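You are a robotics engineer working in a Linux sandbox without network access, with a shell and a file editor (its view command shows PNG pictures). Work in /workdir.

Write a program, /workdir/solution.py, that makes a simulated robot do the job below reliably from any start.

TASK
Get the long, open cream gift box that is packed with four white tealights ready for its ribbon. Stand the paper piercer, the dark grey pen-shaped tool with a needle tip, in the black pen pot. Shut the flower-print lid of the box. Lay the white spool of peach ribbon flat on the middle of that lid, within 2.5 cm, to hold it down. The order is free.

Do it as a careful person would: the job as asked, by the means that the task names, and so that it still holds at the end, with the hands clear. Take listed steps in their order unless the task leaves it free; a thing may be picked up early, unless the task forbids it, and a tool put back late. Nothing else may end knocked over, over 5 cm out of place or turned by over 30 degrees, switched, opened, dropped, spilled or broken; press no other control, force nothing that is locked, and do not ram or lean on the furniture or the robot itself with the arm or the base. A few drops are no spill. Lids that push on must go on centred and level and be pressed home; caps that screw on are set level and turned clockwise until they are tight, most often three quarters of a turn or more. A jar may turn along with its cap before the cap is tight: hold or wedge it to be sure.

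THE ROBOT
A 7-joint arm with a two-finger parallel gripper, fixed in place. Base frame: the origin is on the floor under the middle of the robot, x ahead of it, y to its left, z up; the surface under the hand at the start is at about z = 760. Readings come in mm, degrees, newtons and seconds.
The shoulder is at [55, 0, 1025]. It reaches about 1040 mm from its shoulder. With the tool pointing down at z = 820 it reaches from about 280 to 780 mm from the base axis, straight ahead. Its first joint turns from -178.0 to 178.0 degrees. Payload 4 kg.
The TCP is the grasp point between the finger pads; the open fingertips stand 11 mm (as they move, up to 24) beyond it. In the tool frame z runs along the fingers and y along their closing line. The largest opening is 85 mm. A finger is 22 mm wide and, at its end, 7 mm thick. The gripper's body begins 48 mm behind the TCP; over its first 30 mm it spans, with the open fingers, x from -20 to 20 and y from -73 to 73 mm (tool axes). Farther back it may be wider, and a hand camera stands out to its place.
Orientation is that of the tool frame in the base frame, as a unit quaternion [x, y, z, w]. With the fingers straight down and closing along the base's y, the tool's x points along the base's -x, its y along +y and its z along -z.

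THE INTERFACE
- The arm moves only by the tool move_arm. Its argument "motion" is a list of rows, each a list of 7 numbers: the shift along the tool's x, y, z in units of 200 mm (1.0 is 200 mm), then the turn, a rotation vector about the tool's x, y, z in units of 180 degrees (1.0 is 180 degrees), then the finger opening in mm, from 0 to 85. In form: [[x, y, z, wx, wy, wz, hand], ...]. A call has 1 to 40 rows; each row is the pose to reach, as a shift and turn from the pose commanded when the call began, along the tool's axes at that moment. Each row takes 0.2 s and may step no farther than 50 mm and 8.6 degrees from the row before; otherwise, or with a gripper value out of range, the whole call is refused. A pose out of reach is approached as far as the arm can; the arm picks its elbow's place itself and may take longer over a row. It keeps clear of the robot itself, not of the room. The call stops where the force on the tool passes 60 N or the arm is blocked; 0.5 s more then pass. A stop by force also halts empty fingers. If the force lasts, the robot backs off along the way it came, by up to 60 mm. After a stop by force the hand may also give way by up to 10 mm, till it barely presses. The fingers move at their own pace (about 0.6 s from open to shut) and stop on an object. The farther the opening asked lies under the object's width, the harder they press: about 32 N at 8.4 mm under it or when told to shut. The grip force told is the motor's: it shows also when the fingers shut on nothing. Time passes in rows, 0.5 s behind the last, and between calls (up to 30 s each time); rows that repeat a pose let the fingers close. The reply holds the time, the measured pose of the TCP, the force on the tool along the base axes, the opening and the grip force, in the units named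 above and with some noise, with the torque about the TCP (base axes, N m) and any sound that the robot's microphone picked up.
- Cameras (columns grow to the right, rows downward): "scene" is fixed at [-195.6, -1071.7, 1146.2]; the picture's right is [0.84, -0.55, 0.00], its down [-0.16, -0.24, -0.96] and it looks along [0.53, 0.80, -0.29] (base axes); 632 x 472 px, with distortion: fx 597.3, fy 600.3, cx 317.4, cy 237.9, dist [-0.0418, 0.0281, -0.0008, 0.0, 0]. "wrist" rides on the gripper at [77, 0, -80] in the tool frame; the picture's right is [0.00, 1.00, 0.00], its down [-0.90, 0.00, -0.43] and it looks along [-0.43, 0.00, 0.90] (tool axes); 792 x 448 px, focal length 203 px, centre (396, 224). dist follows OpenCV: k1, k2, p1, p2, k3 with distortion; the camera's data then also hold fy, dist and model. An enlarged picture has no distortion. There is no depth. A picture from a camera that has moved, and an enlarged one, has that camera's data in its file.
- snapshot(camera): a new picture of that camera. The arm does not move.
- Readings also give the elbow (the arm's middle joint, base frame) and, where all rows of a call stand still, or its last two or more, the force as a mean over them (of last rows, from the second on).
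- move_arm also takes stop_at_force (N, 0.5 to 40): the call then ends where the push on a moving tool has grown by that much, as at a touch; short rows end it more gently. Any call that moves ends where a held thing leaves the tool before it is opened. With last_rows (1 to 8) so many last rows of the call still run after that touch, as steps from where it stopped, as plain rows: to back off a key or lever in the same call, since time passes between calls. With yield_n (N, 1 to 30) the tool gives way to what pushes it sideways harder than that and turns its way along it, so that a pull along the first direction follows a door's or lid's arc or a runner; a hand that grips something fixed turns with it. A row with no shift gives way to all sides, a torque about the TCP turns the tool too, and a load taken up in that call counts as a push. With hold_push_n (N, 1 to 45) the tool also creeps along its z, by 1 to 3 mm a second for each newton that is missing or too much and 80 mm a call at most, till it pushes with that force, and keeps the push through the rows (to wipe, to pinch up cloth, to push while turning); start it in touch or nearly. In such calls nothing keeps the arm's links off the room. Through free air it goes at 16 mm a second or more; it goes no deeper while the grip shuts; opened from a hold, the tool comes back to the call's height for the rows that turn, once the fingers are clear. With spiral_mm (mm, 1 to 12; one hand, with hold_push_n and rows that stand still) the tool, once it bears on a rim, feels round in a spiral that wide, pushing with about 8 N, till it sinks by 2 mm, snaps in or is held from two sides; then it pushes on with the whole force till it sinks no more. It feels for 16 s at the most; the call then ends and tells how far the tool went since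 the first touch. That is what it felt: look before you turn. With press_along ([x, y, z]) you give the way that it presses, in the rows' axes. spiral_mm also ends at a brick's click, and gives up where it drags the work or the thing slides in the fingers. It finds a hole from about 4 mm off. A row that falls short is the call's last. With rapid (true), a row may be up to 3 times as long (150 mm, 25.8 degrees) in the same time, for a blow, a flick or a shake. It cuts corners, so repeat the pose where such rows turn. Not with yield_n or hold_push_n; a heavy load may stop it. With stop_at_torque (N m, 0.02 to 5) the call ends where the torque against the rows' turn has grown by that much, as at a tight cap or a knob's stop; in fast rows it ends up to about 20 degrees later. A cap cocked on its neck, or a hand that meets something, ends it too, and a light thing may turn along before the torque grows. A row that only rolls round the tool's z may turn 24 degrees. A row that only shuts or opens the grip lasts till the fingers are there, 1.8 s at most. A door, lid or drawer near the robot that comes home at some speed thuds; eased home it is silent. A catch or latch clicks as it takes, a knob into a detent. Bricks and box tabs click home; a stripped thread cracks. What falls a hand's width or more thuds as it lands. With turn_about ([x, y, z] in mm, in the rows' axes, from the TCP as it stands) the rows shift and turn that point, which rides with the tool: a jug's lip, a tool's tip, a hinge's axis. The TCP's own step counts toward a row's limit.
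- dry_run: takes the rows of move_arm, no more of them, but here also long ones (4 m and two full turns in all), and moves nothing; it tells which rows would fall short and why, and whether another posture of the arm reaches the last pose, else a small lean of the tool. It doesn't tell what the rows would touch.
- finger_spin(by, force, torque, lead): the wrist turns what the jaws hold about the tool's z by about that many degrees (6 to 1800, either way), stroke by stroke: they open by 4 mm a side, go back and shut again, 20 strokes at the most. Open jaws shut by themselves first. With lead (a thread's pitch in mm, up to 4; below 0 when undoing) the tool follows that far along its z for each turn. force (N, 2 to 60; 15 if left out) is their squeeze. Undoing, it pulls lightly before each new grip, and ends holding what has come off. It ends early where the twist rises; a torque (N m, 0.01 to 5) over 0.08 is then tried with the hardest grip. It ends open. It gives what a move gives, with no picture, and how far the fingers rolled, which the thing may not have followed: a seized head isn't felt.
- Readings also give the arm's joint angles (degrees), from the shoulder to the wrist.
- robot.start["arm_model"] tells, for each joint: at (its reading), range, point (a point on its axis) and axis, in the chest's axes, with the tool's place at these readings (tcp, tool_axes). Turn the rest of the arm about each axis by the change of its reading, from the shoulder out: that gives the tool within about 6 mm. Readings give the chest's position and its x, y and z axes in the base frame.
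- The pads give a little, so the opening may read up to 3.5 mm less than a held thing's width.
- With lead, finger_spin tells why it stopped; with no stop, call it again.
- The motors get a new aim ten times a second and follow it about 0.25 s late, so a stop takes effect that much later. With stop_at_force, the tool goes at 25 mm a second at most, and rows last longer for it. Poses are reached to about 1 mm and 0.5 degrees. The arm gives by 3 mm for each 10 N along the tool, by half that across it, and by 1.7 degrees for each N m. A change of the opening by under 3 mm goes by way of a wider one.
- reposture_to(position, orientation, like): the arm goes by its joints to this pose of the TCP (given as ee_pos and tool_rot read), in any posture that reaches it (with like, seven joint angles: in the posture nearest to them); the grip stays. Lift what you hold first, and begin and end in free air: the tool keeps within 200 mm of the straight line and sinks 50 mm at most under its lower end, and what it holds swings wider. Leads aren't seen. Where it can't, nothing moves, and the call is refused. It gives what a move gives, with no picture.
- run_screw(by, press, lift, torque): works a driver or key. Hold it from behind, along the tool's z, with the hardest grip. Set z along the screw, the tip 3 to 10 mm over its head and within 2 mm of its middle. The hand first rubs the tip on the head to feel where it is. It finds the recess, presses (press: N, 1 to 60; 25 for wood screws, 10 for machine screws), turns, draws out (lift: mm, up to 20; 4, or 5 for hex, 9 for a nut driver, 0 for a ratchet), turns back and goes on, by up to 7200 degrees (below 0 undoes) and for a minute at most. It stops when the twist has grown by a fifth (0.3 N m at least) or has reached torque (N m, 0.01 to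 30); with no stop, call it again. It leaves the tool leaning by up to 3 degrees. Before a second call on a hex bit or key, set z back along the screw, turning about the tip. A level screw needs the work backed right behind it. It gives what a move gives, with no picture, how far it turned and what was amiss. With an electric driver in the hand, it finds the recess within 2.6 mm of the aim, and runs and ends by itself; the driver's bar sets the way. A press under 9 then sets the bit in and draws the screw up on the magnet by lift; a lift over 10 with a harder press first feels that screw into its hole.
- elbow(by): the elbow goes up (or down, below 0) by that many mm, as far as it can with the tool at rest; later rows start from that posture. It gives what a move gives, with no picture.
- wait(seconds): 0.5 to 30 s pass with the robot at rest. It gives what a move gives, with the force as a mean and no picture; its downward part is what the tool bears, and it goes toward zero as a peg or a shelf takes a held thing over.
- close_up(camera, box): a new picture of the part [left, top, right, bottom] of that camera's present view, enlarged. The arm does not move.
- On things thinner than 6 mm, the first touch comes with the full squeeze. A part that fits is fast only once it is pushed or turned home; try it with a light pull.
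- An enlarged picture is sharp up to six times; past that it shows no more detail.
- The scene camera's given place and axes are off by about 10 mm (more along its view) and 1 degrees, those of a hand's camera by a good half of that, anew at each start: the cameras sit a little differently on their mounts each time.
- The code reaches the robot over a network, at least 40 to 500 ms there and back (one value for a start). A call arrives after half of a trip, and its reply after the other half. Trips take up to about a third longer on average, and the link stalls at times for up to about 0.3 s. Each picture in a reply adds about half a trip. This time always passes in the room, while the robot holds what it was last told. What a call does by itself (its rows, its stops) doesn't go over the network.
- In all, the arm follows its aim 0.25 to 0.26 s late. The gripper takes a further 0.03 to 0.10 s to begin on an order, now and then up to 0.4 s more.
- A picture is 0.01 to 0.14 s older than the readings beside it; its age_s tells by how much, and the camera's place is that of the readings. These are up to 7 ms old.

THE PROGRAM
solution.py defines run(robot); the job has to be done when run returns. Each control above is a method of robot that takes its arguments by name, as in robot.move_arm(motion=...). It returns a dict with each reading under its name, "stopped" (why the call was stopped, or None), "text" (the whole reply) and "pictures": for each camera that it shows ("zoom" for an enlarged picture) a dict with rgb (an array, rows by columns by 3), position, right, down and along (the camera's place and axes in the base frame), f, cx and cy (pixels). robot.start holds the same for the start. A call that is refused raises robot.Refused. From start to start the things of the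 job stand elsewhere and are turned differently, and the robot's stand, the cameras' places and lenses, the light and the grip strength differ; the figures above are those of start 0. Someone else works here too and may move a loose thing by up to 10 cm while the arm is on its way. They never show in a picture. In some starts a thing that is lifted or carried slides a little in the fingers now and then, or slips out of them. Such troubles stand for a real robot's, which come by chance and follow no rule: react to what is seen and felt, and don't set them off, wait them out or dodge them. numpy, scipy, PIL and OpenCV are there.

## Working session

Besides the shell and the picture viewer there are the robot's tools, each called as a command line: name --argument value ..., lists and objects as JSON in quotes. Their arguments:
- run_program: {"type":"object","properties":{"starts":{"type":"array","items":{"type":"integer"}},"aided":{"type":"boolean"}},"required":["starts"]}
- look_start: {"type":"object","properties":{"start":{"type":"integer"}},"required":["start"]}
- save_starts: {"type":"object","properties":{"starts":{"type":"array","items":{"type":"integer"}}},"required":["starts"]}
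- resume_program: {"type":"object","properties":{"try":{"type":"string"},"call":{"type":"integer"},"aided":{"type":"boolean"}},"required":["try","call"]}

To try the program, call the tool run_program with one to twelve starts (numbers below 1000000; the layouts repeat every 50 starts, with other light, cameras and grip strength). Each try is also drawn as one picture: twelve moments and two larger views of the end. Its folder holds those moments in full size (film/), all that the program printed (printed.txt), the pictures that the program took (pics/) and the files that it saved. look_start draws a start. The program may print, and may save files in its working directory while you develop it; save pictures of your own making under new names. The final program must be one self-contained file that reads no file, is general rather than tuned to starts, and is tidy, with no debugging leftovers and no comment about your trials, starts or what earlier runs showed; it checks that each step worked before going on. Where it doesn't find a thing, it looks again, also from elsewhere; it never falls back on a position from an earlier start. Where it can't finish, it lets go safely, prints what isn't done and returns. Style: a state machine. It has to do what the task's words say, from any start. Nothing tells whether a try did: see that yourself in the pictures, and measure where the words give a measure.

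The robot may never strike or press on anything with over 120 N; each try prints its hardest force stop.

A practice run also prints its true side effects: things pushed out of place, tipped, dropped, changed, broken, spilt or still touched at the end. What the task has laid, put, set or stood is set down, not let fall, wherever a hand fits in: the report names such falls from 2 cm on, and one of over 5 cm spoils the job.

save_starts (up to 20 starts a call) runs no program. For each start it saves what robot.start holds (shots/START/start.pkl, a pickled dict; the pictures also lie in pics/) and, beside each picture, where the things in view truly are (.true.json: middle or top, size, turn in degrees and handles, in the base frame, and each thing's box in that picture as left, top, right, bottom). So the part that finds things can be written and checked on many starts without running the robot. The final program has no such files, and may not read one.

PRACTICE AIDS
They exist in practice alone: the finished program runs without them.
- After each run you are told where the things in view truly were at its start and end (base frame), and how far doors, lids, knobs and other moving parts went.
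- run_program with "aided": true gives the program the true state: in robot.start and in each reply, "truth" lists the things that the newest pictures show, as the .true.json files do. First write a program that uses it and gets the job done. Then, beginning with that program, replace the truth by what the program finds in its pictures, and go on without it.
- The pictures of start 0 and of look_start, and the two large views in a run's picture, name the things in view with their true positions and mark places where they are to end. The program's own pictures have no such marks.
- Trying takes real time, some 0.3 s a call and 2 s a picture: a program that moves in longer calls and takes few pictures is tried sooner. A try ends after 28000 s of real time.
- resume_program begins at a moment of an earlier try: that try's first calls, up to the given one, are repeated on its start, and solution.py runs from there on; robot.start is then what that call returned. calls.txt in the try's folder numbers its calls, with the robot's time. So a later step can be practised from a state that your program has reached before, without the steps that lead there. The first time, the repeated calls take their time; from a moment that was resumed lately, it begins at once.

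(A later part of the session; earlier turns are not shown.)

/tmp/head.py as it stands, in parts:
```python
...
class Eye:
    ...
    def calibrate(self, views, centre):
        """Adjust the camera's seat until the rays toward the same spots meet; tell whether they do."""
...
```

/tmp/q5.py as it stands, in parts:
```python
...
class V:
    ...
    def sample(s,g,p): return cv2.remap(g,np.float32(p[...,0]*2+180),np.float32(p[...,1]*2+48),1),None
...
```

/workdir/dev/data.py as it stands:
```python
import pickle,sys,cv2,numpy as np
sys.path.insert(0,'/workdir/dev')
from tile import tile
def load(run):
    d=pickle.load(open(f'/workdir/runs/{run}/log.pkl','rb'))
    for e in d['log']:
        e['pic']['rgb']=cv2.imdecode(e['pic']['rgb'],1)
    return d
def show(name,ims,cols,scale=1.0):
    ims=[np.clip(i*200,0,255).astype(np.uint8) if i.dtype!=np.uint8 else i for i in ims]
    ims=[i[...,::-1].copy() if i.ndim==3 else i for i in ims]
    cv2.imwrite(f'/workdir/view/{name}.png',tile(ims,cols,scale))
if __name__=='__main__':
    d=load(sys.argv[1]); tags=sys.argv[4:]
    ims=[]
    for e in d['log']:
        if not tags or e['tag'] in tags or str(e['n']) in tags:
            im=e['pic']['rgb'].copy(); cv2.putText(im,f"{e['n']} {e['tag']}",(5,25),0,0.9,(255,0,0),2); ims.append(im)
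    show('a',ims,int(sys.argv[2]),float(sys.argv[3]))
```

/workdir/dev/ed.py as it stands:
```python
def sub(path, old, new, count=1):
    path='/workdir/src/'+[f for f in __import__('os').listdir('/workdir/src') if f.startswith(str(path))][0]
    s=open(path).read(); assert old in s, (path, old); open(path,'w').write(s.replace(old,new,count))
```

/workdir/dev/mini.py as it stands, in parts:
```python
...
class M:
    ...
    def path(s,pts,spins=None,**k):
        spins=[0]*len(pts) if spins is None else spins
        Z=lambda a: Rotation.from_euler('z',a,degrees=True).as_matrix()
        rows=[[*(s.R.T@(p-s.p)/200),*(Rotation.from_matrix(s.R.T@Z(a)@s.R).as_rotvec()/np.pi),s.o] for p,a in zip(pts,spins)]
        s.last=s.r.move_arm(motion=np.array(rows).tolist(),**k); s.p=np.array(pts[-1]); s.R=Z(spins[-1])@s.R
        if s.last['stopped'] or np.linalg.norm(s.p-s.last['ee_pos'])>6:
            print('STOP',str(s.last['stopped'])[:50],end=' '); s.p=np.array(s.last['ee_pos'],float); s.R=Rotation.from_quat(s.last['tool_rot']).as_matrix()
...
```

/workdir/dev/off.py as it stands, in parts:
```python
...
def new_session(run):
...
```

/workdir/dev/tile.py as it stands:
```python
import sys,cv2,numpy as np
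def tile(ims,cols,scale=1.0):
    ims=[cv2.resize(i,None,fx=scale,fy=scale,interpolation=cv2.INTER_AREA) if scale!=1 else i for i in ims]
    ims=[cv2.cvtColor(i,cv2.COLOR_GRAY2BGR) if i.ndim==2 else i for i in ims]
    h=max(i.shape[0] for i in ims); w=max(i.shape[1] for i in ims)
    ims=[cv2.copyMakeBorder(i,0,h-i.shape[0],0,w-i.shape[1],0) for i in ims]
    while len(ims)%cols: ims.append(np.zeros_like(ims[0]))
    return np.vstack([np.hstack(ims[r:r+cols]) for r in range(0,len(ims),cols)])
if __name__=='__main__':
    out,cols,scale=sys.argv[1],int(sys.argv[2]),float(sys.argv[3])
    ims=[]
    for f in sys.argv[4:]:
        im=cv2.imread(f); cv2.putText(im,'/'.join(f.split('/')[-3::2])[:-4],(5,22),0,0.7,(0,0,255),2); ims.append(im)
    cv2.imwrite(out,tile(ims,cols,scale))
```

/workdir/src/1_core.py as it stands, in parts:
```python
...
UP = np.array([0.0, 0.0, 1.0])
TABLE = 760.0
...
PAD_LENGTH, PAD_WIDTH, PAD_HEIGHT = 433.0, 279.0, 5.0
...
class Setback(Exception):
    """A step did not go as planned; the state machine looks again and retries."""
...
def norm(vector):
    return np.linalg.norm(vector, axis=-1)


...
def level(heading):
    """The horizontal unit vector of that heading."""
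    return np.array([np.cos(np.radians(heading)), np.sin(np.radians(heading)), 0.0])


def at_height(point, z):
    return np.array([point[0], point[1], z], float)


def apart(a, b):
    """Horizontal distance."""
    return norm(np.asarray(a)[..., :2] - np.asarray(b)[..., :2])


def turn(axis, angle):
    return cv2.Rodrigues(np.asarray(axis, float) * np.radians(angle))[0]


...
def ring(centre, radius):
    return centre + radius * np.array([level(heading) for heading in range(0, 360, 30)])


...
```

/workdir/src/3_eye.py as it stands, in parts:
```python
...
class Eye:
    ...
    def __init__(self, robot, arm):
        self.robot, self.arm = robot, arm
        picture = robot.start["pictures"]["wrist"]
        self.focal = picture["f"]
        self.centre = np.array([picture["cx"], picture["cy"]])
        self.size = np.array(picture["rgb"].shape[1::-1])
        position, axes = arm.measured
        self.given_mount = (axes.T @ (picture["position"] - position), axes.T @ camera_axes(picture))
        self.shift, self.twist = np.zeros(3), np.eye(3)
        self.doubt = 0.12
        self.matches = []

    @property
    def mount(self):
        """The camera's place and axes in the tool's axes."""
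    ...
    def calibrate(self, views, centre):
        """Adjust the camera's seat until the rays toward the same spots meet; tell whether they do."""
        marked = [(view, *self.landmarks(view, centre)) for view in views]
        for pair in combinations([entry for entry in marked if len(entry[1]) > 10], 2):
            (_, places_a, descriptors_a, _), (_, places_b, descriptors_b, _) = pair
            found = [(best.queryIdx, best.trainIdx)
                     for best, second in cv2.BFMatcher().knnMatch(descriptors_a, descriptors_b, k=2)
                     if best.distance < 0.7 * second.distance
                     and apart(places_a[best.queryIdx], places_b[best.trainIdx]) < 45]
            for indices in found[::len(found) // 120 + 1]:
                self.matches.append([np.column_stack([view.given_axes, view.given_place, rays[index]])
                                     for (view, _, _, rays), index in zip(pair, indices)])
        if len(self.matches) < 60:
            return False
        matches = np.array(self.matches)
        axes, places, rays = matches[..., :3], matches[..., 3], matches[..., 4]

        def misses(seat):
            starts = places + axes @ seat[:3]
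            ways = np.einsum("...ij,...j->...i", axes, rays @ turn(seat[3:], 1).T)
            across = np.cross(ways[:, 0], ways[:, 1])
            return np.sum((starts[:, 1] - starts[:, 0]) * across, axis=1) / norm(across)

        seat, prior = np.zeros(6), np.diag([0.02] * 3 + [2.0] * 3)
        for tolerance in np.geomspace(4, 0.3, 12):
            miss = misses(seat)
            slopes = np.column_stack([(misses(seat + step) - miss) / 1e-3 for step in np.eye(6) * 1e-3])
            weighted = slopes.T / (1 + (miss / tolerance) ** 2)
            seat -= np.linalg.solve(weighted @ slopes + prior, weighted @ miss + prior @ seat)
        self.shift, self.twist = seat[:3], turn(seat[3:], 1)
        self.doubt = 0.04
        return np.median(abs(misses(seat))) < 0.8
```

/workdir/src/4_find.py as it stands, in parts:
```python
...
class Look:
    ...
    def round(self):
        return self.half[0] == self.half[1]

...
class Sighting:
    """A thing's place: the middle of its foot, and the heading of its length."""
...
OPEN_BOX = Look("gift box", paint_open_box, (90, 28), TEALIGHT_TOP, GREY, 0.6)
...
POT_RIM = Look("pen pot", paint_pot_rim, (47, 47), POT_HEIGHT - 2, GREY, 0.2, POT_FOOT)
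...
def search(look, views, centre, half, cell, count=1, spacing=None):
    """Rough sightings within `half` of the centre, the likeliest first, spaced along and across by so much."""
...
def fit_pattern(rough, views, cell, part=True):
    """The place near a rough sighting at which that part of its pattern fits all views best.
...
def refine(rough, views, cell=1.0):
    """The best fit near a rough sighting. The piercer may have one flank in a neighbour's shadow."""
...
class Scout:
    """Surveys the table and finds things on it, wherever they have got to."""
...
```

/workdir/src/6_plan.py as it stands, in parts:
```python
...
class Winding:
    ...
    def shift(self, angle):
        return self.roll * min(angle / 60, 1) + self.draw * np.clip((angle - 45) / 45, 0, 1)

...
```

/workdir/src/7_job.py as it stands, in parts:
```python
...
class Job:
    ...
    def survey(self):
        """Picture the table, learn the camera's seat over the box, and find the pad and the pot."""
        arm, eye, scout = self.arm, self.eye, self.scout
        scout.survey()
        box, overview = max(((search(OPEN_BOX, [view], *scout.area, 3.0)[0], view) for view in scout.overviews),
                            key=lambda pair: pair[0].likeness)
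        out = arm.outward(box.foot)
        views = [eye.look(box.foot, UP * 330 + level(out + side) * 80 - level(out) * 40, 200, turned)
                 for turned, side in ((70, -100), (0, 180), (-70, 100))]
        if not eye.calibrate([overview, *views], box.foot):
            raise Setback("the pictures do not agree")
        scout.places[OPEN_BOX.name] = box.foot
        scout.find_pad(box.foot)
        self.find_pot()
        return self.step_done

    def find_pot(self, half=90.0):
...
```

```bash
cd /workdir && ls shots | tr '\n' ' '; ls shots/13/pics; python - <<'E'
import json
t=json.load(open('/workdir/shots/13/pics/000_scene.true.json'))
print(type(t), list(t)[:5] if isinstance(t,dict) else len(t))
for x in (t['things'] if isinstance(t,dict) and 'things' in t else t): print(str(x)[:260])
E
ls runs | wc -l; ls runs/046_start113/pics | head -5; cat runs/046_start113/pics/*wrist*.json | head -40
```

```text
0 1 10 11 12 13 14 15 16 17 18 19 2 20 21 22 23 24 25 26 27 28 29 3 4 5 6 7 8 9 000_scene.json
000_scene.png
000_scene.true.json
000_wrist.json
000_wrist.png
000_wrist.true.json
<class 'dict'> ['time_s', 'things']
{'name': 'paper piercer', 'centre': [365.0, -600.0, 772.0], 'size': [133.0, 10.0, 10.0], 'yaw': -109.0, 'tilt': 0, 'foot_top_z': [766.0, 778.0], 'box': [164, 319, 217, 344]}
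{'name': 'pen pot', 'top': [214.0, -444.0, 764.0], 'size': [55.0, 55.0], 'yaw': -13.0}
{'name': 'flowered gift box lid', 'centre': [360.0, -512.0, 808.0], 'handles': [[365.0, -516.0, 824.0]], 'moves': 'turns', 'axis': [0.56, 0.83, 0.01], 'pivot': [355.0, -508.0, 787.0], 'now': 110.0, 'shut_open': [0.0, 135.0], 'box': [217, 289, 274, 348]}
{'name': 'peach ribbon spool', 'centre': [515.0, -438.0, 767.0], 'size': [83.0, 83.0, 13.0], 'yaw': 54.0, 'tilt': 0, 'foot_top_z': [760.0, 773.0], 'box': [180, 381, 259, 429]}
{'name': 'pencil', 'centre': [235.0, -420.0, 849.0], 'size': [172.0, 8.0, 8.0], 'yaw': -132.0, 'tilt': 96, 'foot_top_z': [763.0, 935.0], 'box': [339, 213, 351, 326]}
{'name': 'pen', 'centre': [206.0, -417.0, 835.0], 'size': [142.0, 12.0, 10.0], 'yaw': -77.0, 'tilt': 91, 'foot_top_z': [763.0, 906.0], 'box': [348, 230, 363, 321]}
{'name': 'pen', 'centre': [241.0, -451.0, 835.0], 'size': [142.0, 12.0, 10.0], 'yaw': 169.0, 'tilt': 97, 'foot_top_z': [763.0, 906.0], 'box': [317, 232, 330, 325]}
{'name': 'pencil', 'centre': [192.0, -468.0, 849.0], 'size': [172.0, 8.0, 8.0], 'yaw': 49.0, 'tilt': 83, 'foot_top_z': [763.0, 935.0], 'box': [323, 205, 334, 319]}
{'name': 'pen', 'centre': [223.0, -471.0, 835.0], 'size': [142.0, 12.0, 10.0], 'yaw': 107.0, 'tilt': 83, 'foot_top_z': [763.0, 906.0], 'box': [308, 228, 324, 319]}
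{'name': 'marker pen', 'centre': [198.0, -438.0, 831.0], 'size': [135.0, 20.0, 18.0], 'yaw': 94.0, 'tilt': 90, 'foot_top_z': [764.0, 899.0], 'box': [339, 231, 350, 321]}
{'name': 'pen pot', 'centre': [214.0, -444.0, 809.0], 'size': [80.0, 80.0, 98.0], 'yaw': -13.0, 'tilt': 0, 'foot_top_z': [760.0, 858.0], 'box': [308, 255, 365, 334]}
{'name': 'tealight', 'centre': [371.0, -450.0, 776.0], 'size': [36.0, 36.0, 15.0], 'yaw': -135.0, 'tilt': 0, 'foot_top_z': [768.0, 783.0], 'box': [272, 338, 293, 349]}
{'name': 'tealight', 'centre': [349.0, -481.0, 775.0], 'size': [36.0, 36.0, 15.0], 'yaw': -68.0, 'tilt': 0, 'foot_top_z': [768.0, 783.0], 'box': [271, 330, 281, 338]}
{'name': 'flowered gift box', 'centre': [339.0, -497.0, 776.0], 'size': [162.0, 40.0, 19.0], 'yaw': -124.0, 'tilt': 0, 'foot_top_z': [767.0, 786.0], 'box': [227, 314, 301, 364]}
{'name': 'tealight', 'centre': [328.0, -513.0, 775.0], 'size': [36.0, 36.0, 15.0], 'yaw': -1.0, 'tilt': 0, 'foot_top_z': [767.0, 783.0]}
{'name': 'tealight', 'centre': [307.0, -544.0, 775.0], 'size': [36.0, 36.0, 15.0], 'yaw': 66.0, 'tilt': 0, 'foot_top_z': [767.0, 782.0]}
146
000_scene.json
000_scene.png
000_wrist.json
000_wrist.png
005_zoom.json
{"position": [-88.2, -375.8, 1151.6], "right": [-0.0013, 1.0, 0.0003], "down": [0.9031, 0.001, 0.4295], "along": [0.4295, 0.0008, -0.9031], "f": 203.1, "cx": 396.0, "cy": 224.0, "age_s": 0.041}
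```

```bash
cd /workdir && cat > /tmp/c2.py <<'E'
import sys; sys.path.insert(0,'/workdir/dev')
from off import *
import json
def solve(matches,prior,fixz=None,scale=False):
    matches=np.array(matches)
    axes, places, rays = matches[..., :3], matches[..., 3], matches[..., 4]
    def misses(seat):
        starts = places + axes @ seat[:3]
        ways = np.einsum("...ij,...j->...i", axes, rays @ turn(seat[3:], 1).T)
        across = np.cross(ways[:, 0], ways[:, 1])
        return np.sum((starts[:, 1] - starts[:, 0]) * across, axis=1) / norm(across)
    seat=np.zeros(6); P=np.diag(prior).astype(float); m=np.zeros(6)
    if fixz is not None: P[2,2]=1e5; m[2]=fixz; seat[2]=fixz
    for tol in np.geomspace(4,0.3,12):
        miss=misses(seat)
        slopes = np.column_stack([(misses(seat + step) - miss) / 1e-3 for step in np.eye(6) * 1e-3])
        weighted = slopes.T / (1 + (miss / tol) ** 2)
        Q=P*(tol**2 if scale else 1)
        H=weighted @ slopes
        seat -= np.linalg.solve(H + Q, weighted @ miss + Q @ (seat-m))
    return seat,np.sqrt(np.diag(np.linalg.inv(H/0.09+np.eye(6)*1e-6))),np.median(abs(misses(seat)))
if __name__=='__main__':
  out={}
  for run in sys.argv[1:]:
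    d,arm,eye,views=new_session(run); eye.shift,eye.twist,eye.doubt=np.zeros(3),np.eye(3),0.12
    L=int(run.split('start')[1])%50
    T={t['name']:t for t in json.load(open(f'/workdir/shots/{L}/pics/000_scene.true.json'))['things']}
    sv=views('survey')
    k=next(i for i,v in enumerate(sv) if np.any(v.e['seat'][0]))
    ovs,cal=sv[:k-3],sv[k-3:k]
    sc=Scout(arm,eye); hs=np.arange(-95,11,35); rim=arm.shoulder+950*np.array([level(h) for h in hs]); lo,hi=rim.min(0),rim.max(0); area=at_height((lo+hi)/2,763),np.max(hi-lo)/2+100
    box,ov=max(((search(OPEN_BOX,[v],*area,3.0)[0],v) for v in ovs),key=lambda p:p[0].likeness)
    eye.calibrate([ov,*cal],box.foot); M=list(eye.matches)
    s0=solve(M,[0.02]*3+[2]*3); s1=solve(M,[0.02]*3+[2]*3,scale=True); s2=solve(M,[1e-4]*3+[1e-2]*3,scale=True)
    # reference
    P=np.array([*T['pen pot']['centre'][:2],760.])
    pv=[v for v in views('survey','measure_pot') if v.given_place[2]<1130 and apart(v.given_place,P)<260 and v.sample(v.grey,ring(P+UP*96,47)[None])[1].all()][:9]
    sc=[]
    zs=np.arange(-24,25,3.)
    for z in zs:
        s=solve(M,[0.02]*3+[2]*3,fixz=z,scale=True)[0]; eye.shift,eye.twist=s[:3],turn(s[3:],1)
        f=fit_pattern(Sighting(POT_RIM,P,0.),pv,1.0); sc.append((f.likeness,f.foot[2]-760))
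    sc=np.array(sc); i=sc[:,0].argmax()
    last=d['log'][-1]['seat'][0]
    print(run,len(M),'now',s0[0][:3],'scaled',s1[0][:3],'free',s2[0][:3],'sig',s2[1][:3],'med %.2f'%s2[2],'| final',last[2].round(1),'pot best z',zs[i],sc[i],len(pv),flush=True)
    out[run]=M
E
export OMP_NUM_THREADS=1; (timeout 560 python /tmp/c2.py 046_start113 045_start52 045_start53 045_start54 045_start55 045_start56 045_start57 045_start58 045_start59 045_start60 > /tmp/o1 2>&1 &) ; timeout 560 python /tmp/c2.py 045_start63 046_start61 046_start62 046_start64 046_start65 046_start66 046_start67 046_start68 046_start69 046_start70 > /tmp/o2 2>&1; sleep 10; cat /tmp/o1 /tmp/o2
```

```text
046_start113 276 now [ 3.61 -0.2   1.51] scaled [ 3.91 -0.88  8.16] free [ 3.95 -2.33 22.46] sig [0.54 0.58 4.52] med 0.80 | final 15.1 pot best z 18.0 [0.48 0.03] 9
Traceback (most recent call last):
  File "/tmp/c2.py", line 36, in <module>
    P=np.array([*T['pen pot']['centre'][:2],760.])
                 ~~~~~~~~~~~~^^^^^^^^^^
KeyError: 'centre'
045_start63 342 now [ 3.48 -2.18  2.5 ] scaled [ 3.64 -3.96  5.74] free [ 3.69 -4.77  7.18] sig [0.27 0.71 1.29] med 0.63 | final -0.7 pot best z 3.0 [ 0.43 -1.24] 9
046_start61 466 now [ 1.36  5.28 -2.53] scaled [ 1.04  5.59 -2.29] free [ 0.83  5.5  -1.52] sig [0.39 0.5  1.89] med 0.30 | final -3.5 pot best z -3.0 [ 0.5  -0.84] 9
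Traceback (most recent call last):
  File "/tmp/c2.py", line 36, in <module>
    P=np.array([*T['pen pot']['centre'][:2],760.])
                 ~~~~~~~~~~~~^^^^^^^^^^
KeyError: 'centre'
```

```bash
cd /workdir && sed -i "s/P=np.array(\[\*T\['pen pot'\]\['centre'\]\[:2\],760.\])/P=np.array([*T['pen pot'].get('centre',T['pen pot'].get('top'))[:2],760.])/" /tmp/c2.py && export OMP_NUM_THREADS=1; (timeout 560 python /tmp/c2.py 045_start52 045_start53 045_start54 045_start55 045_start56 045_start57 045_start58 045_start59 045_start60 > /tmp/o1 2>&1 &) ; timeout 560 python /tmp/c2.py 046_start62 046_start64 046_start65 046_start66 046_start67 046_start68 046_start69 046_start70 > /tmp/o2 2>&1; sleep 15; cat /tmp/o1 /tmp/o2
```

```text
045_start52 369 now [-0.84 -2.2  -3.93] scaled [ -0.41  -0.32 -14.68] free [  0.3    2.63 -31.97] sig [0.26 0.94 5.45] med 0.25 | final -13.5 pot best z -15.0 [0.53 3.41] 9
045_start53 336 now [-2.8  -0.97  0.3 ] scaled [-2.53 -0.41 -2.53] free [-2.27  0.16 -5.21] sig [0.43 0.87 4.  ] med 0.19 | final 0.1 pot best z -3.0 [0.49 0.4 ] 9
045_start54 463 now [-1.67  3.97 -3.66] scaled [-1.8   4.32 -4.57] free [-1.83  4.37 -4.74] sig [0.27 0.45 0.87] med 0.43 | final -2.1 pot best z 0.0 [ 0.5  -1.76] 9
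045_start55 301 now [ 7.92 -4.45 -3.82] scaled [ 7.99 -4.14 -4.83] free [10.83 -4.54 -4.09] sig [0.41 0.82 1.67] med 0.59 | final -3.7 pot best z -3.0 [ 0.39 -0.51] 9
045_start56 327 now [ 0.64 -0.05 -0.84] scaled [ 0.5  -0.44  0.41] free [ 0.45 -0.58  0.91] sig [0.28 0.55 1.48] med 0.47 | final 0.6 pot best z 6.0 [ 0.51 -0.41] 9
045_start57 323 now [-3.   -0.47  1.55] scaled [-3.4  -1.93  5.47] free [-3.96 -2.62  8.26] sig [0.41 0.7  2.11] med 0.46 | final 4.5 pot best z 3.0 [0.44 0.94] 9
045_start58 243 now [0.45 0.9  1.02] scaled [ 0.7   1.29 -1.11] free [ 1.74  2.78 -8.34] sig [0.73 1.12 5.15] med 0.37 | final 4.4 pot best z 9.0 [ 0.47 -1.73] 9
045_start59 321 now [ 1.24 -2.4   1.56] scaled [ 0.99 -3.77  2.84] free [ 0.89 -3.96  2.77] sig [0.4  0.85 2.62] med 0.41 | final 7.0 pot best z 9.0 [ 0.52 -0.69] 9
045_start60 366 now [ 5.22 -1.52  2.88] scaled [ 5.38 -1.97  3.43] free [ 5.42 -2.05  3.51] sig [0.28 0.54 1.6 ] med 0.38 | final 5.1 pot best z 6.0 [0.5  0.16] 9
046_start62 478 now [0.15 1.79 1.8 ] scaled [-0.11  1.75  2.74] free [-0.29  1.59  3.56] sig [0.35 0.49 1.63] med 0.26 | final 4.7 pot best z 3.0 [0.49 0.26] 9
046_start64 427 now [-2.05  1.19  1.45] scaled [-2.09  0.99  2.16] free [-2.1   0.94  2.33] sig [0.11 0.5  1.23] med 0.21 | final 3.3 pot best z 3.0 [ 0.47 -1.97] 9
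046_start65 499 now [ 1.04 -3.09  0.94] scaled [ 0.9  -3.5   1.69] free [ 0.84 -3.59  1.89] sig [0.35 0.46 0.96] med 0.34 | final -2.2 pot best z -3.0 [ 0.49 -0.3 ] 9
046_start66 316 now [ 3.68 -5.38 -6.97] scaled [ 3.64 -4.7  -8.86] free [ 3.56 -4.55 -9.32] sig [0.31 0.45 1.03] med 0.38 | final -7.9 pot best z -9.0 [0.46 0.33] 9
046_start67 423 now [ 4.43 -2.17 -4.38] scaled [ 4.35 -2.2  -4.  ] free [ 4.13 -2.52 -2.19] sig [0.39 0.76 3.44] med 0.24 | final -5.4 pot best z -6.0 [ 0.47 -0.09] 9
046_start68 406 now [-2.92 -0.73  7.26] scaled [-2.39 -1.78 12.97] free [-1.99 -2.21 15.88] sig [0.4  0.44 2.39] med 0.30 | final 13.9 pot best z 12.0 [0.48 1.  ] 9
046_start69 356 now [ 5.78 -3.69 -1.19] scaled [ 6.78 -2.37 -8.69] free [  7.75  -0.66 -17.38] sig [0.4  0.81 3.59] med 0.48 | final 11.2 pot best z 6.0 [ 0.51 -0.73] 9
046_start70 368 now [ 1.18 -4.72 -2.06] scaled [ 1.33 -3.66 -7.31] free [  1.49  -2.7  -12.29] sig [0.19 0.87 4.38] med 0.20 | final -3.4 pot best z -3.0 [ 0.52 -1.25] 9
```

```bash
cd /workdir && python - <<'E'
import json
for L in range(30):
    T=[]
    for c in ('scene','wrist'): T+=json.load(open(f'/workdir/shots/{L}/pics/000_{c}.true.json'))['things']
    b=[t for t in T if t['name']=='flowered gift box']; l=[t for t in T if t['name']=='flowered gift box lid']; p=[t for t in T if t['name']=='pen pot' and 'centre' in t]
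    print(L,b[0]['foot_top_z'] if b else None,l[0]['pivot'] if l else None, p[0]['foot_top_z'] if p else None)
E
python dev/data.py 046_start113 3 0.6 5 7 9 11 13 15 17 28 30 32; grep -n pic runs/046_start113/trace.txt | head -20
```

```text
0 None [391.0, -543.0, 785.0] [760.0, 858.0]
1 None [355.0, -579.0, 785.0] None
2 None [710.0, -208.0, 785.0] None
3 [765.0, 784.0] [660.0, -108.0, 785.0] None
4 None [355.0, -508.0, 785.0] [760.0, 858.0]
5 [765.0, 785.0] [350.0, -503.0, 786.0] [760.0, 858.0]
6 [765.0, 784.0] [320.0, -543.0, 785.0] [760.0, 858.0]
7 [765.0, 785.0] [355.0, -579.0, 786.0] [760.0, 858.0]
8 [765.0, 784.0] [610.0, -108.0, 785.0] [760.0, 858.0]
9 [765.0, 784.0] [659.0, -208.0, 785.0] None
10 [765.0, 784.0] [355.0, -579.0, 785.0] [760.0, 858.0]
11 None [355.0, -579.0, 785.0] [760.0, 858.0]
12 [765.0, 784.0] [355.0, -579.0, 785.0] None
13 [767.0, 786.0] [355.0, -508.0, 787.0] [760.0, 858.0]
14 None [391.0, -614.0, 785.0] None
15 None [391.0, -543.0, 785.0] [760.0, 858.0]
16 [765.0, 784.0] [391.0, -543.0, 785.0] [760.0, 858.0]
17 None [320.0, -614.0, 785.0] None
18 [765.0, 784.0] [610.0, -108.0, 785.0] None
19 [765.0, 784.0] [610.0, -108.0, 785.0] None
20 [765.0, 784.0] [391.0, -543.0, 785.0] [760.0, 858.0]
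21 [765.0, 784.0] [660.0, -158.0, 785.0] [760.0, 858.0]
22 [765.0, 784.0] [660.0, -208.0, 785.0] None
23 [765.0, 784.0] [610.0, -108.0, 785.0] [760.0, 858.0]
24 [765.0, 784.0] [610.0, -208.0, 785.0] None
25 [765.0, 784.0] [391.0, -614.0, 785.0] [760.0, 858.0]
26 None [391.0, -543.0, 785.0] [760.0, 858.0]
27 [765.0, 784.0] [660.0, -208.0, 785.0] None
28 [765.0, 784.0] [610.0, -208.0, 785.0] None
29 [765.0, 784.0] [355.0, -508.0, 785.0] None
5:4 pic
7:6 pic
9:8 pic
11:10 pic
17:12 pic
19:14 pic
21:16 pic
24:18 pic
28:20 pic
32:22 pic
36:24 pic
40:26 pic
45:28 pic
47:30 pic
49:32 pic
55:34 pic
57:36 pic
59:38 pic
65:40 pic
67:42 pic
```

```bash
cd /workdir && cat > /tmp/c3.py <<'E'
import sys; sys.path.insert(0,'/workdir/dev'); sys.path.insert(0,'/tmp')
from off import *
from c2 import solve
import json
def peak(zs,v):
    i=int(np.clip(np.argmax(v),2,len(zs)-3)); c=np.polyfit(zs[i-2:i+3],v[i-2:i+3],2); return -c[1]/2/c[0] if c[0]<0 else zs[np.argmax(v)]
for run in sys.argv[1:]:
    d,arm,eye,views=new_session(run); eye.shift,eye.twist,eye.doubt=np.zeros(3),np.eye(3),0.12
    L=int(run.split('start')[1])%50
    T={t['name']:t for t in json.load(open(f'/workdir/shots/{L}/pics/000_scene.true.json'))['things']}
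    sv=views('survey')
    k=next(i for i,v in enumerate(sv) if np.any(v.e['seat'][0]))
    ovs,cal=sv[:k-3],sv[k-3:k]
    hs=np.arange(-95,11,35); rim=arm.shoulder+950*np.array([level(h) for h in hs]); lo,hi=rim.min(0),rim.max(0); area=at_height((lo+hi)/2,763),np.max(hi-lo)/2+100
    box,ov=max(((search(OPEN_BOX,[v],*area,3.0)[0],v) for v in ovs),key=lambda p:p[0].likeness)
    eye.calibrate([ov,*cal],box.foot); M=list(eye.matches); z0=eye.shift[2]
    box=refine(search(OPEN_BOX,cal,box.foot,40,2.0)[0],cal)
    P=np.array([*T['pen pot'].get('centre',T['pen pot'].get('top'))[:2],760.])
    pv=[v for v in views('survey','measure_pot') if v.given_place[2]<1130 and apart(v.given_place,P)<260 and v.sample(v.grey,ring(P+UP*96,47)[None])[1].all()][:9]
    sc=[]
    zs=np.arange(-24,25,3.)
    for z in zs:
        s=solve(M,[0.02]*3+[2]*3,fixz=z,scale=False)[0]; eye.shift,eye.twist=s[:3],turn(s[3:],1)
        f=fit_pattern(Sighting(POT_RIM,P,0.),pv,1.0)
        b=fit_pattern(box,cal,1.0)
        one=np.mean([fit_pattern(replace(box,foot=at_height(b.foot,765)),[v],1.0).likeness for v in cal])
        sc.append((f.likeness,f.foot[2]-760,b.likeness,b.foot[2]-765,one))
    sc=np.array(sc)
    zp=peak(zs,sc[:,0]); c=np.polyfit(zs,sc[:,3],1)
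    print(run,'pot z %.1f'%zp,'| errors: now %.1f'%(z0-zp),'joint %.1f'%(peak(zs,sc[:,2])-zp),'single %.1f'%(peak(zs,sc[:,4])-zp),'height %.1f (slope %.2f)'%(-c[1]/c[0]-zp,c[0]),'L %.2f %.2f'%(sc[:,2].max(),sc[:,4].max()),flush=True)
    pickle.dump((M,zs,sc,zp),open(f'/tmp/cal_{run}.pkl','wb'))
E
export OMP_NUM_THREADS=1; (timeout 560 python /tmp/c3.py 046_start113 045_start52 045_start53 045_start54 045_start55 045_start56 045_start57 045_start58 045_start59 045_start60 > /tmp/o1 2>&1 &) ; timeout 560 python /tmp/c3.py 045_start63 046_start61 046_start62 046_start64 046_start65 046_start66 046_start67 046_start68 046_start69 046_start70 > /tmp/o2 2>&1; sleep 10; cat /tmp/o1 /tmp/o2
```

```text
046_start113 pot z 16.5 | errors: now -15.0 joint 7.5 single -1.3 height 0.7 (slope -1.05) L 0.73 0.77
045_start52 pot z -14.6 | errors: now 10.7 joint 27.3 single -1.9 height 0.1 (slope -1.03) L 0.77 0.80
045_start53 pot z -1.2 | errors: now 1.5 joint 32.1 single -4.9 height -1.2 (slope -1.06) L 0.75 0.79
045_start54 pot z 0.2 | errors: now -3.8 joint -20.4 single -5.4 height -1.6 (slope -1.12) L 0.76 0.81
045_start55 pot z -1.7 | errors: now -2.1 joint 2.4 single -4.3 height -1.4 (slope -1.16) L 0.76 0.81
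045_start56 pot z 5.3 | errors: now -6.1 joint 3.7 single -3.6 height -0.8 (slope -1.12) L 0.76 0.81
045_start57 pot z 3.5 | errors: now -2.0 joint 23.9 single -1.2 height 1.7 (slope -1.09) L 0.79 0.83
045_start58 pot z 9.5 | errors: now -8.5 joint 22.9 single -5.7 height -2.3 (slope -1.04) L 0.76 0.81
045_start59 pot z 7.1 | errors: now -5.6 joint -19.7 single -2.7 height -1.1 (slope -1.08) L 0.78 0.83
045_start63 pot z 3.0 | errors: now -0.5 joint -9.5 single -3.7 height -2.7 (slope -1.10) L 0.75 0.79
046_start61 pot z -1.4 | errors: now -1.1 joint 31.7 single -6.1 height -2.2 (slope -1.11) L 0.77 0.81
046_start62 pot z 2.7 | errors: now -0.9 joint -20.7 single -4.3 height -2.2 (slope -1.05) L 0.75 0.80
046_start64 pot z 2.8 | errors: now -1.3 joint -33.9 single -5.7 height -2.6 (slope -1.02) L 0.76 0.81
046_start65 pot z -2.7 | errors: now 3.7 joint -3.0 single -2.6 height 0.9 (slope -1.08) L 0.76 0.80
046_start66 pot z -8.2 | errors: now 1.2 joint 9.1 single -3.5 height -0.7 (slope -1.15) L 0.76 0.80
046_start67 pot z -5.8 | errors: now 1.5 joint 5.7 single -4.6 height -2.5 (slope -1.04) L 0.77 0.82
046_start68 pot z 10.5 | errors: now -3.3 joint 27.8 single -1.7 height 0.8 (slope -1.10) L 0.77 0.80
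046_start69 pot z 6.2 | errors: now -7.4 joint 15.6 single -5.8 height -3.8 (slope -1.03) L 0.77 0.79
046_start70 pot z -3.9 | errors: now 1.8 joint 23.1 single -4.8 height -2.3 (slope -1.04) L 0.77 0.81
```

```bash
cd /workdir && cat > /tmp/c4.py <<'E'
import sys; sys.path.insert(0,'/workdir/dev'); sys.path.insert(0,'/tmp')
from off import *
from c2 import solve
for f in sorted(glob.glob('/tmp/cal_04*.pkl')):
    M,zs,sc,zp=pickle.load(open(f,'rb'))
    seat=solve(M,[0.02]*3+[2]*3,fixz=zp)[0]
    m=np.array(M); axes, places, rays = m[..., :3], m[..., 3], m[..., 4]
    starts = places + axes @ seat[:3]
    ways = np.einsum("...ij,...j->...i", axes, rays @ turn(seat[3:], 1).T)
    across = np.cross(ways[:, 0], ways[:, 1])
    miss=np.sum((starts[:, 1] - starts[:, 0]) * across, axis=1) / norm(across)
    pairs={}
    for p,x in zip(places,miss): pairs.setdefault(tuple(p.ravel().round()),[]).append(x)
    print(f[9:-4],len(miss),'<.5: %d  <1: %d  >3: %d'%((abs(miss)<.5).sum(),(abs(miss)<1).sum(),(abs(miss)>3).sum()),[(len(v),round(float(np.median(v)),2),round(float(np.median(abs(np.array(v)-np.median(v)))),2)) for v in pairs.values()])
E
python /tmp/c4.py
```

```text
045_start52 369 <.5: 232  <1: 288  >3: 55 [(49, 0.09, 0.31), (23, -0.26, 1.06), (54, 0.0, 0.53), (72, -0.07, 0.24), (89, 0.04, 0.11), (82, -0.04, 0.19)]
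045_start53 336 <.5: 238  <1: 269  >3: 39 [(48, -0.0, 0.13), (25, 0.06, 0.39), (39, -0.1, 0.47), (63, 0.01, 0.14), (62, 0.09, 0.13), (99, -0.08, 0.22)]
045_start54 463 <.5: 235  <1: 286  >3: 129 [(93, -0.02, 0.43), (67, -1.19, 1.96), (29, 0.3, 1.05), (99, 0.13, 0.24), (81, 0.02, 0.12), (94, -0.14, 0.41)]
045_start55 301 <.5: 127  <1: 185  >3: 67 [(62, 0.04, 0.3), (50, -0.32, 0.48), (31, 0.26, 0.57), (61, -0.18, 0.49), (38, 0.37, 1.62), (59, 0.1, 1.31)]
045_start56 327 <.5: 164  <1: 221  >3: 50 [(31, -0.01, 0.53), (53, -0.39, 0.68), (40, 0.33, 1.45), (96, 0.02, 0.32), (39, -0.01, 0.35), (68, -0.04, 0.46)]
045_start57 323 <.5: 164  <1: 209  >3: 66 [(38, 0.12, 0.33), (50, -0.17, 0.53), (37, -0.0, 0.81), (65, 0.07, 0.23), (54, 0.06, 0.5), (79, -0.09, 0.5)]
045_start58 243 <.5: 144  <1: 169  >3: 35 [(29, 0.11, 0.25), (29, -0.08, 0.36), (30, -0.11, 0.58), (68, 0.04, 0.19), (41, -0.12, 0.46), (46, 0.09, 0.38)]
045_start59 321 <.5: 177  <1: 228  >3: 56 [(77, -0.0, 0.34), (41, -0.03, 0.64), (21, 0.23, 1.01), (74, 0.19, 0.53), (56, -0.02, 0.22), (52, -0.11, 0.55)]
045_start60 366 <.5: 204  <1: 257  >3: 71 [(61, 0.07, 0.32), (56, -0.01, 0.55), (41, 0.11, 0.67), (86, -0.07, 0.22), (65, 0.06, 0.14), (57, -0.02, 0.53)]
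045_start63 342 <.5: 154  <1: 222  >3: 58 [(61, 0.01, 0.49), (67, 0.32, 0.73), (42, 0.2, 0.91), (61, 0.03, 0.46), (42, 0.03, 0.77), (69, 0.31, 0.57)]
046_start113 276 <.5: 118  <1: 153  >3: 70 [(52, 0.07, 0.91), (47, -0.06, 0.79), (24, -0.79, 0.69), (73, 0.04, 0.24), (39, 0.03, 0.86), (41, -0.05, 1.28)]
046_start61 466 <.5: 286  <1: 341  >3: 90 [(99, -0.06, 0.68), (60, -0.1, 0.57), (54, 0.1, 0.35), (93, 0.07, 0.16), (85, -0.04, 0.12), (75, 0.03, 0.3)]
046_start62 478 <.5: 306  <1: 363  >3: 69 [(62, 0.03, 0.34), (63, 0.02, 0.43), (57, 0.16, 0.65), (118, -0.04, 0.14), (62, -0.04, 0.08), (116, -0.03, 0.26)]
046_start64 427 <.5: 267  <1: 326  >3: 55 [(51, 0.04, 0.47), (57, 0.04, 0.43), (54, -0.05, 0.56), (91, 0.05, 0.14), (81, 0.01, 0.08), (93, -0.05, 0.1)]
046_start65 499 <.5: 269  <1: 339  >3: 98 [(74, -0.07, 0.34), (71, -0.44, 0.75), (41, -0.93, 0.85), (109, 0.17, 0.23), (94, 0.04, 0.16), (110, -0.06, 0.2)]
046_start66 316 <.5: 177  <1: 219  >3: 51 [(36, -0.07, 0.57), (37, 0.03, 0.79), (24, 0.16, 0.65), (85, 0.02, 0.19), (61, 0.02, 0.23), (73, 0.01, 0.92)]
046_start67 423 <.5: 272  <1: 310  >3: 65 [(31, -0.13, 0.38), (51, -0.04, 0.68), (53, -0.15, 0.47), (114, 0.02, 0.17), (88, 0.01, 0.14), (86, 0.01, 0.23)]
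046_start68 406 <.5: 250  <1: 297  >3: 56 [(85, -0.02, 0.34), (53, 0.09, 0.59), (17, 0.62, 1.13), (100, -0.04, 0.11), (64, -0.05, 0.21), (87, 0.11, 0.18)]
046_start69 356 <.5: 179  <1: 240  >3: 68 [(77, 0.14, 0.25), (39, -0.2, 0.33), (52, -0.34, 1.09), (83, -0.4, 0.28), (36, -0.02, 0.47), (69, 0.31, 0.4)]
046_start70 368 <.5: 244  <1: 276  >3: 50 [(16, -0.09, 0.18), (23, 0.02, 1.03), (40, -0.04, 0.39), (104, -0.05, 0.18), (86, 0.06, 0.13), (99, -0.04, 0.16)]
```

```bash
cd /workdir && python - <<'E'
import sys; sys.path.insert(0,'dev')
from ed import sub
sub(3,'''        self.matches = []

''','''        self.matches = []
        self.likely_seat, self.firmness = np.zeros(6), np.diag([0.02] * 3 + [2.0] * 3)

''')
sub(3,'''        """Adjust the camera's seat until the rays toward the same spots meet; tell whether they do."""
''','''        """Learn the camera's seat from spots that show in two views; tell whether the views then agree."""
''')
sub(3,'''        if len(self.matches) < 60:
            return False
        matches = np.array(self.matches)
''','''        return len(self.matches) >= 60 and self.adjust_seat() > 0.25

    def correct_depth(self, excess):
        """Meeting rays tell little of how deep the camera sits; a known thing that seems too high does."""
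        self.likely_seat[2], self.firmness[2, 2] = self.shift[2] + excess, 2.0
        self.adjust_seat()

    def adjust_seat(self):
        """Shift and twist the seat until the rays toward the same spots meet; tell what share of them does."""
        matches = np.array(self.matches)
''')
sub(3,'''        seat, prior = np.zeros(6), np.diag([0.02] * 3 + [2.0] * 3)
''','''        seat = self.likely_seat.copy()
''')
sub(3,'''            seat -= np.linalg.solve(weighted @ slopes + prior, weighted @ miss + prior @ seat)
''','''            seat -= np.linalg.solve(weighted @ slopes + self.firmness,
                                    weighted @ miss + self.firmness @ (seat - self.likely_seat))
''')
sub(3,'''        return np.median(abs(misses(seat))) < 0.8
''','''        return np.mean(abs(misses(seat)) < 0.5)
''')
sub(7,'''            raise Setback("the pictures do not agree")
        scout.places''','''            raise Setback("the pictures do not agree")
        box = refine(search(OPEN_BOX, views, box.foot, 110, 2.5)[0], views)
        if box.likeness < OPEN_BOX.enough:
            raise Setback("the gift box was not found")
        eye.correct_depth(box.foot[2] - TABLE - PAD_HEIGHT)
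        scout.places''')
E
cat > /tmp/c5.py <<'E'
import sys; sys.path.insert(0,'/workdir/dev'); sys.path.insert(0,'/tmp')
from off import *
for run in sys.argv[1:]:
    d,arm,eye,views=new_session(run); eye.shift,eye.twist,eye.doubt=np.zeros(3),np.eye(3),0.12
    sv=views('survey')
    k=next((i for i,v in enumerate(sv) if np.any(v.e['seat'][0])),None)
    if k is None or k<4: continue
    ovs,cal=sv[:k-3],sv[k-3:k]
    hs=np.arange(-95,11,35); rim=arm.shoulder+950*np.array([level(h) for h in hs]); lo,hi=rim.min(0),rim.max(0); area=at_height((lo+hi)/2,763),np.max(hi-lo)/2+100
    box,ov=max(((search(OPEN_BOX,[v],*area,3.0)[0],v) for v in ovs),key=lambda p:p[0].likeness)
    ok=eye.calibrate([ov,*cal],box.foot); share=eye.adjust_seat(); z0=eye.shift[2]
    box=refine(search(OPEN_BOX,cal,box.foot,110,2.5)[0],cal)
    eye.correct_depth(box.foot[2]-765); b2=refine(box,cal)
    try: zp=pickle.load(open(f'/tmp/cal_{run}.pkl','rb'))[3]
    except Exception: zp=np.nan
    print(run,ok,'%.2f'%share,'z0 %.1f -> %.1f (pot %.1f)'%(z0,eye.shift[2],zp),'box z %.1f -> %.1f L %.2f %.2f'%(box.foot[2],b2.foot[2],box.likeness,b2.likeness),flush=True)
E
export OMP_NUM_THREADS=1; cd runs; (timeout 560 python /tmp/c5.py 045_* 041_* 037_* > /tmp/o1 2>&1 &) ; timeout 560 python /tmp/c5.py 046_* 036_* 040_* > /tmp/o2 2>&1; sleep 10; cat /tmp/o1 /tmp/o2
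```

```text
045_start52 True 0.62 z0 -3.9 -> -14.9 (pot -14.6) box z 754.0 -> 765.5 L 0.77 0.77
045_start53 True 0.71 z0 0.3 -> -2.5 (pot -1.2) box z 762.2 -> 765.1 L 0.73 0.73
045_start54 True 0.53 z0 -3.7 -> -0.9 (pot 0.2) box z 767.9 -> 764.7 L 0.75 0.75
045_start55 True 0.43 z0 -3.8 -> -2.9 (pot -1.7) box z 766.0 -> 764.7 L 0.75 0.75
045_start56 True 0.54 z0 -0.8 -> 4.7 (pot 5.3) box z 770.7 -> 764.5 L 0.75 0.75
045_start57 True 0.51 z0 1.6 -> 5.6 (pot 3.5) box z 769.1 -> 764.7 L 0.78 0.78
045_start58 True 0.60 z0 1.0 -> 7.6 (pot 9.5) box z 771.6 -> 764.6 L 0.76 0.76
045_start59 True 0.56 z0 1.6 -> 6.4 (pot 7.1) box z 769.9 -> 764.6 L 0.78 0.78
045_start60 True 0.57 z0 2.9 -> 5.7 (pot 7.1) box z 767.8 -> 764.9 L 0.76 0.76
045_start63 True 0.45 z0 2.5 -> 0.2 (pot 3.0) box z 762.6 -> 765.3 L 0.75 0.75
041_start1 True 0.61 z0 -0.4 -> -2.8 (pot nan) box z 762.5 -> 765.1 L 0.78 0.78
041_start22 True 0.57 z0 2.8 -> 4.6 (pot nan) box z 766.7 -> 764.9 L 0.76 0.76
041_start25 True 0.61 z0 0.0 -> -7.7 (pot nan) box z 757.3 -> 765.4 L 0.75 0.75
041_start28 True 0.55 z0 0.4 -> 1.5 (pot nan) box z 766.1 -> 764.9 L 0.75 0.75
037_start13 True 0.53 z0 10.3 -> 16.2 (pot nan) box z 771.0 -> 764.4 L 0.73 0.73
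037_start18 True 0.65 z0 2.9 -> 7.1 (pot nan) box z 769.2 -> 764.7 L 0.76 0.76
037_start21 True 0.64 z0 -5.2 -> -8.6 (pot nan) box z 761.6 -> 765.3 L 0.76 0.76
037_start24 True 0.67 z0 -4.5 -> -7.0 (pot nan) box z 762.5 -> 765.4 L 0.77 0.77
037_start25 True 0.57 z0 -3.0 -> -5.4 (pot nan) box z 762.7 -> 765.2 L 0.70 0.71
037_start26 True 0.54 z0 9.2 -> 4.7 (pot nan) box z 760.3 -> 765.2 L 0.75 0.74
046_start113 True 0.43 z0 1.5 -> 17.9 (pot 16.5) box z 781.4 -> 764.2 L 0.72 0.73
046_start61 True 0.62 z0 -2.5 -> -3.5 (pot -1.4) box z 764.0 -> 765.1 L 0.75 0.75
046_start62 True 0.63 z0 1.8 -> 0.5 (pot 2.7) box z 763.6 -> 764.9 L 0.75 0.75
046_start64 True 0.63 z0 1.4 -> 0.4 (pot 2.8) box z 763.9 -> 765.0 L 0.74 0.74
046_start65 True 0.57 z0 0.9 -> -2.0 (pot -2.7) box z 762.0 -> 764.8 L 0.75 0.75
046_start66 True 0.57 z0 -7.0 -> -9.3 (pot -8.2) box z 762.7 -> 765.4 L 0.76 0.76
046_start67 True 0.64 z0 -4.4 -> -8.4 (pot -5.8) box z 761.0 -> 765.2 L 0.77 0.77
046_start68 True 0.61 z0 7.3 -> 11.8 (pot 10.5) box z 769.5 -> 764.4 L 0.75 0.76
046_start69 True 0.53 z0 -1.2 -> 2.6 (pot 6.2) box z 768.8 -> 764.9 L 0.76 0.76
046_start70 True 0.66 z0 -2.1 -> -6.4 (pot -3.9) box z 760.7 -> 765.1 L 0.77 0.77
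036_start13 True 0.47 z0 10.2 -> 15.8 (pot nan) box z 770.6 -> 764.3 L 0.74 0.74
036_start17 True 0.57 z0 1.0 -> 4.1 (pot nan) box z 768.1 -> 764.9 L 0.74 0.74
036_start18 True 0.63 z0 2.3 -> 7.5 (pot nan) box z 770.2 -> 764.5 L 0.75 0.76
036_start19 True 0.71 z0 -0.0 -> -0.4 (pot nan) box z 764.6 -> 765.0 L 0.76 0.76
036_start21 True 0.63 z0 -4.7 -> -8.9 (pot nan) box z 760.8 -> 765.3 L 0.76 0.76
036_start22 True 0.59 z0 3.4 -> 4.7 (pot nan) box z 766.2 -> 764.9 L 0.76 0.76
040_start13 True 0.50 z0 8.6 -> 15.7 (pot nan) box z 772.2 -> 764.3 L 0.74 0.74
040_start25 True 0.61 z0 -0.8 -> -8.0 (pot nan) box z 757.9 -> 765.4 L 0.75 0.75
040_start26 True 0.61 z0 9.5 -> 7.3 (pot nan) box z 762.6 -> 765.0 L 0.75 0.75
040_start28 True 0.55 z0 3.3 -> 0.4 (pot nan) box z 762.0 -> 765.4 L 0.73 0.73
```

```bash
cd /workdir && grep -n -A60 -m1 '^-- take_spool' runs/046_start64/trace.txt | grep -v ' pic$' | cut -c1-190; cat runs/046_start64/printed.txt
```

```text
322:-- take_spool 
323-      away_from_pad None 0.0s
324-      plan_spool_grip SpoolGrip(heading=300, tilt=15) 0.1s
325-152 move 6 t 374.0 [490.0, -638.7, 830.5] F [0.6, 0.1, 0.4] w 85.2 [-61, 67, -20, 36, 22, 64, -12] 
327-      refine <ribbon spool/spool [503.1, -658.1, 765.0] h0.0 L0.89> 0.0s
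328-154 move 10 t 377.3 [490.5, -637.4, 783.4] F [-0.3, 0.0, 0.2] w 85.2 [-61, 70, -19, 39, 22, 59, -13] 
329-155 move 8 t 379.8 [504.9, -661.7, 784.7] F [-0.2, 0.1, -0.6] w 85.2 [-59, 77, -19, 22, 21, 68, -9] 
330-156 move 6 t 382.0 [505.1, -661.7, 778.1] F [-0.4, 0.3, 0.9] w 85.2 [-59, 77, -19, 23, 21, 67, -9] stopped in row 6: the force on the tool changed by as much a
331-157 move 1 t 383.1 [505.5, -661.5, 779.0] F [0.2, 0.8, 0.2] w 85.2 [-59, 77, -19, 23, 21, 67, -9] 
332-158 move 3 t 384.8 [505.4, -661.6, 779.6] F [0.5, 0.1, 0.8] w 82.3 [-59, 77, -19, 23, 21, 67, -9] 
333-159 move 5 t 386.8 [506.3, -662.3, 802.4] F [-0.6, -0.5, -0.7] w 82.3 [-58, 76, -19, 20, 20, 70, -8] 
334-160 wait 0 t 389.1 [506.1, -662.3, 802.2] F [0.8, 0.5, -0.7] w 82.3 [-58, 76, -19, 20, 20, 70, -8] 
335-      weight 0.700 0.0s
336-161 move 3 t 390.4 [505.3, -661.6, 829.9] F [-0.4, -0.4, 0.6] w 82.3 [-58, 75, -19, 18, 20, 73, -8] 
337--- bring_spool 
338-162 move 12 t 394.0 [375.5, -485.4, 843.1] F [-0.5, 0.3, 0.0] w 82.3 [-44, 38, 7, 99, 28, 27, -65] 
340--- lay_spool <gift box/shut_box [373.9, -603.9, 765.0] h55.8 L0.69>
341-      plan_laying SpoolGrip(heading=240, tilt=15) 0.0s
342-164 move 21 t 399.5 [371.8, -580.5, 948.1] F [-0.7, -0.4, -1.1] w 72.3 [-53, 46, 5, 58, 12, 67, -62] stopped in row 14: the held thing left the tool; the command
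343-!! SETBACK what was held slipped out
344--- recover 
345-165 move 3 t 401.1 [374.0, -579.0, 948.3] F [0.2, 0.3, 0.4] w 85.4 [-53, 46, 4, 58, 12, 67, -62] 
346-166 move 8 t 403.5 [374.5, -578.4, 999.3] F [-0.4, -0.2, -0.1] w 85.4 [-53, 44, 5, 52, 11, 75, -60] 
347-167 move 10 t 406.4 [273.9, -394.7, 1069.8] F [0.3, 0.4, 0.1] w 85.4 [-71, 12, -12, 89, 3, 68, -2] 
348-168 repo 0 t 408.0 [274.3, -395.2, 1069.9] F [0.8, 0.8, 0.1] w 85.4 [-63, 12, -2, 89, 0, 69, 0] 
349--- find_spool 
350-169 move 1 t 409.0 [274.0, -395.5, 1070.0] F [-0.4, -0.2, -0.4] w 85.4 [-63, 12, -2, 89, 0, 69, 0] 
351-170 repo 0 t 410.0 [274.0, -395.5, 1070.0] F [0.8, -0.1, -1.1] w 85.4 [-63, 12, -2, 89, 0, 69, 0] 
352-171 move 4 t 411.6 [228.3, -396.4, 1160.7] F [-0.4, -0.4, -0.5] w 85.4 [-66, 0, 2, 90, 0, 68, 1] 
354-      search [<paper pad/pad [370.5, -716.4, 760.0] h45.0 L0.57>] 0.3s
355-      refine <paper pad/pad [368.6, -718.4, 760.0] h44.9 L0.74> 0.0s
356-173 move 12 t 415.6 [350.9, -485.4, 887.9] F [-0.3, -0.4, -0.1] w 85.4 [-46, 35, 8, 92, 17, 41, -62] 
358-175 move 10 t 419.0 [375.5, -516.7, 898.8] F [0.2, 1.0, -0.1] w 85.4 [-66, 42, -14, 73, 11, 57, -8] 
360-177 move 11 t 422.5 [379.4, -546.2, 904.6] F [0.3, 0.0, 0.6] w 85.4 [-57, 50, 5, 54, -2, 75, -65] 
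362-      search [<ribbon spool/spool [373.8, -576.5, 763.0] h0.0 L0.50> <ribbon spool/spool [333.8, -616.5, 763.0] h0.0 L0.41> <ribbon spool/spool [395.8, -532.5, 763.0] h0.0 L0.26>] 0.0s
363-      refine <ribbon spool/spool [373.5, -575.9, 783.6] h0.0 L0.89> 0.1s
364-      refine <ribbon spool/spool [332.8, -618.4, 759.7] h0.0 L0.30> 0.1s
365-      refine <ribbon spool/spool [393.4, -529.4, 778.8] h0.0 L0.25> 0.1s
366--- take_spool 
367-      away_from_pad None 0.0s
368-      plan_spool_grip SpoolGrip(heading=220, tilt=5) 0.1s
369-179 move 4 t 425.1 [393.6, -558.7, 846.6] F [0.5, 0.3, 0.8] w 85.4 [-54, 56, 8, 53, -2, 70, -81] 
371-      refine <ribbon spool/spool [373.5, -575.7, 783.6] h0.0 L0.91> 0.0s
372-181 move 9 t 428.2 [393.3, -559.3, 802.5] F [-0.1, -0.4, -0.7] w 85.4 [-54, 59, 8, 55, -2, 65, -81] 
373-182 move 7 t 430.4 [371.8, -576.7, 802.4] F [-0.4, -0.5, 0.6] w 85.4 [-56, 60, 8, 54, -2, 66, -79] 
374-183 move 7 t 432.6 [372.4, -577.4, 792.8] F [0.0, 0.4, 0.5] w 85.4 [-56, 60, 8, 54, -2, 65, -79] 
375-184 move 1 t 433.6 [372.4, -577.5, 794.3] F [1.2, -1.0, 0.6] w 85.4 [-56, 60, 8, 54, -2, 65, -79] 
376-185 move 3 t 435.2 [372.4, -577.5, 794.4] F [0.0, 0.2, -0.5] w 82.7 [-56, 60, 8, 54, -2, 65, -79] 
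377-186 move 5 t 437.2 [372.1, -576.8, 816.4] F [0.8, 0.6, 0.2] w 82.7 [-56, 59, 9, 54, -2, 67, -79] 
378-187 wait 0 t 439.5 [372.1, -576.7, 816.1] F [-1.1, 1.2, 0.8] w 82.7 [-56, 59, 9, 54, -2, 67, -79] 
379-      weight -0.800 0.0s
380-188 move 3 t 440.9 [372.0, -576.7, 843.5] F [0.0, 0.4, -0.2] w 82.7 [-56, 57, 9, 52, -3, 70, -79] 
381--- bring_spool 
382-189 move 16 t 444.9 [374.8, -486.2, 845.3] F [0.4, -1.0, 0.7] w 82.4 [-42, 38, 10, 99, 23, 26, -60] 
While standing the piercer in the pot: what was held slipped out.
While standing the piercer in the pot: what was held slipped out.
While laying the spool on the lid: what was held slipped out.
The box is ready for its ribbon.
```

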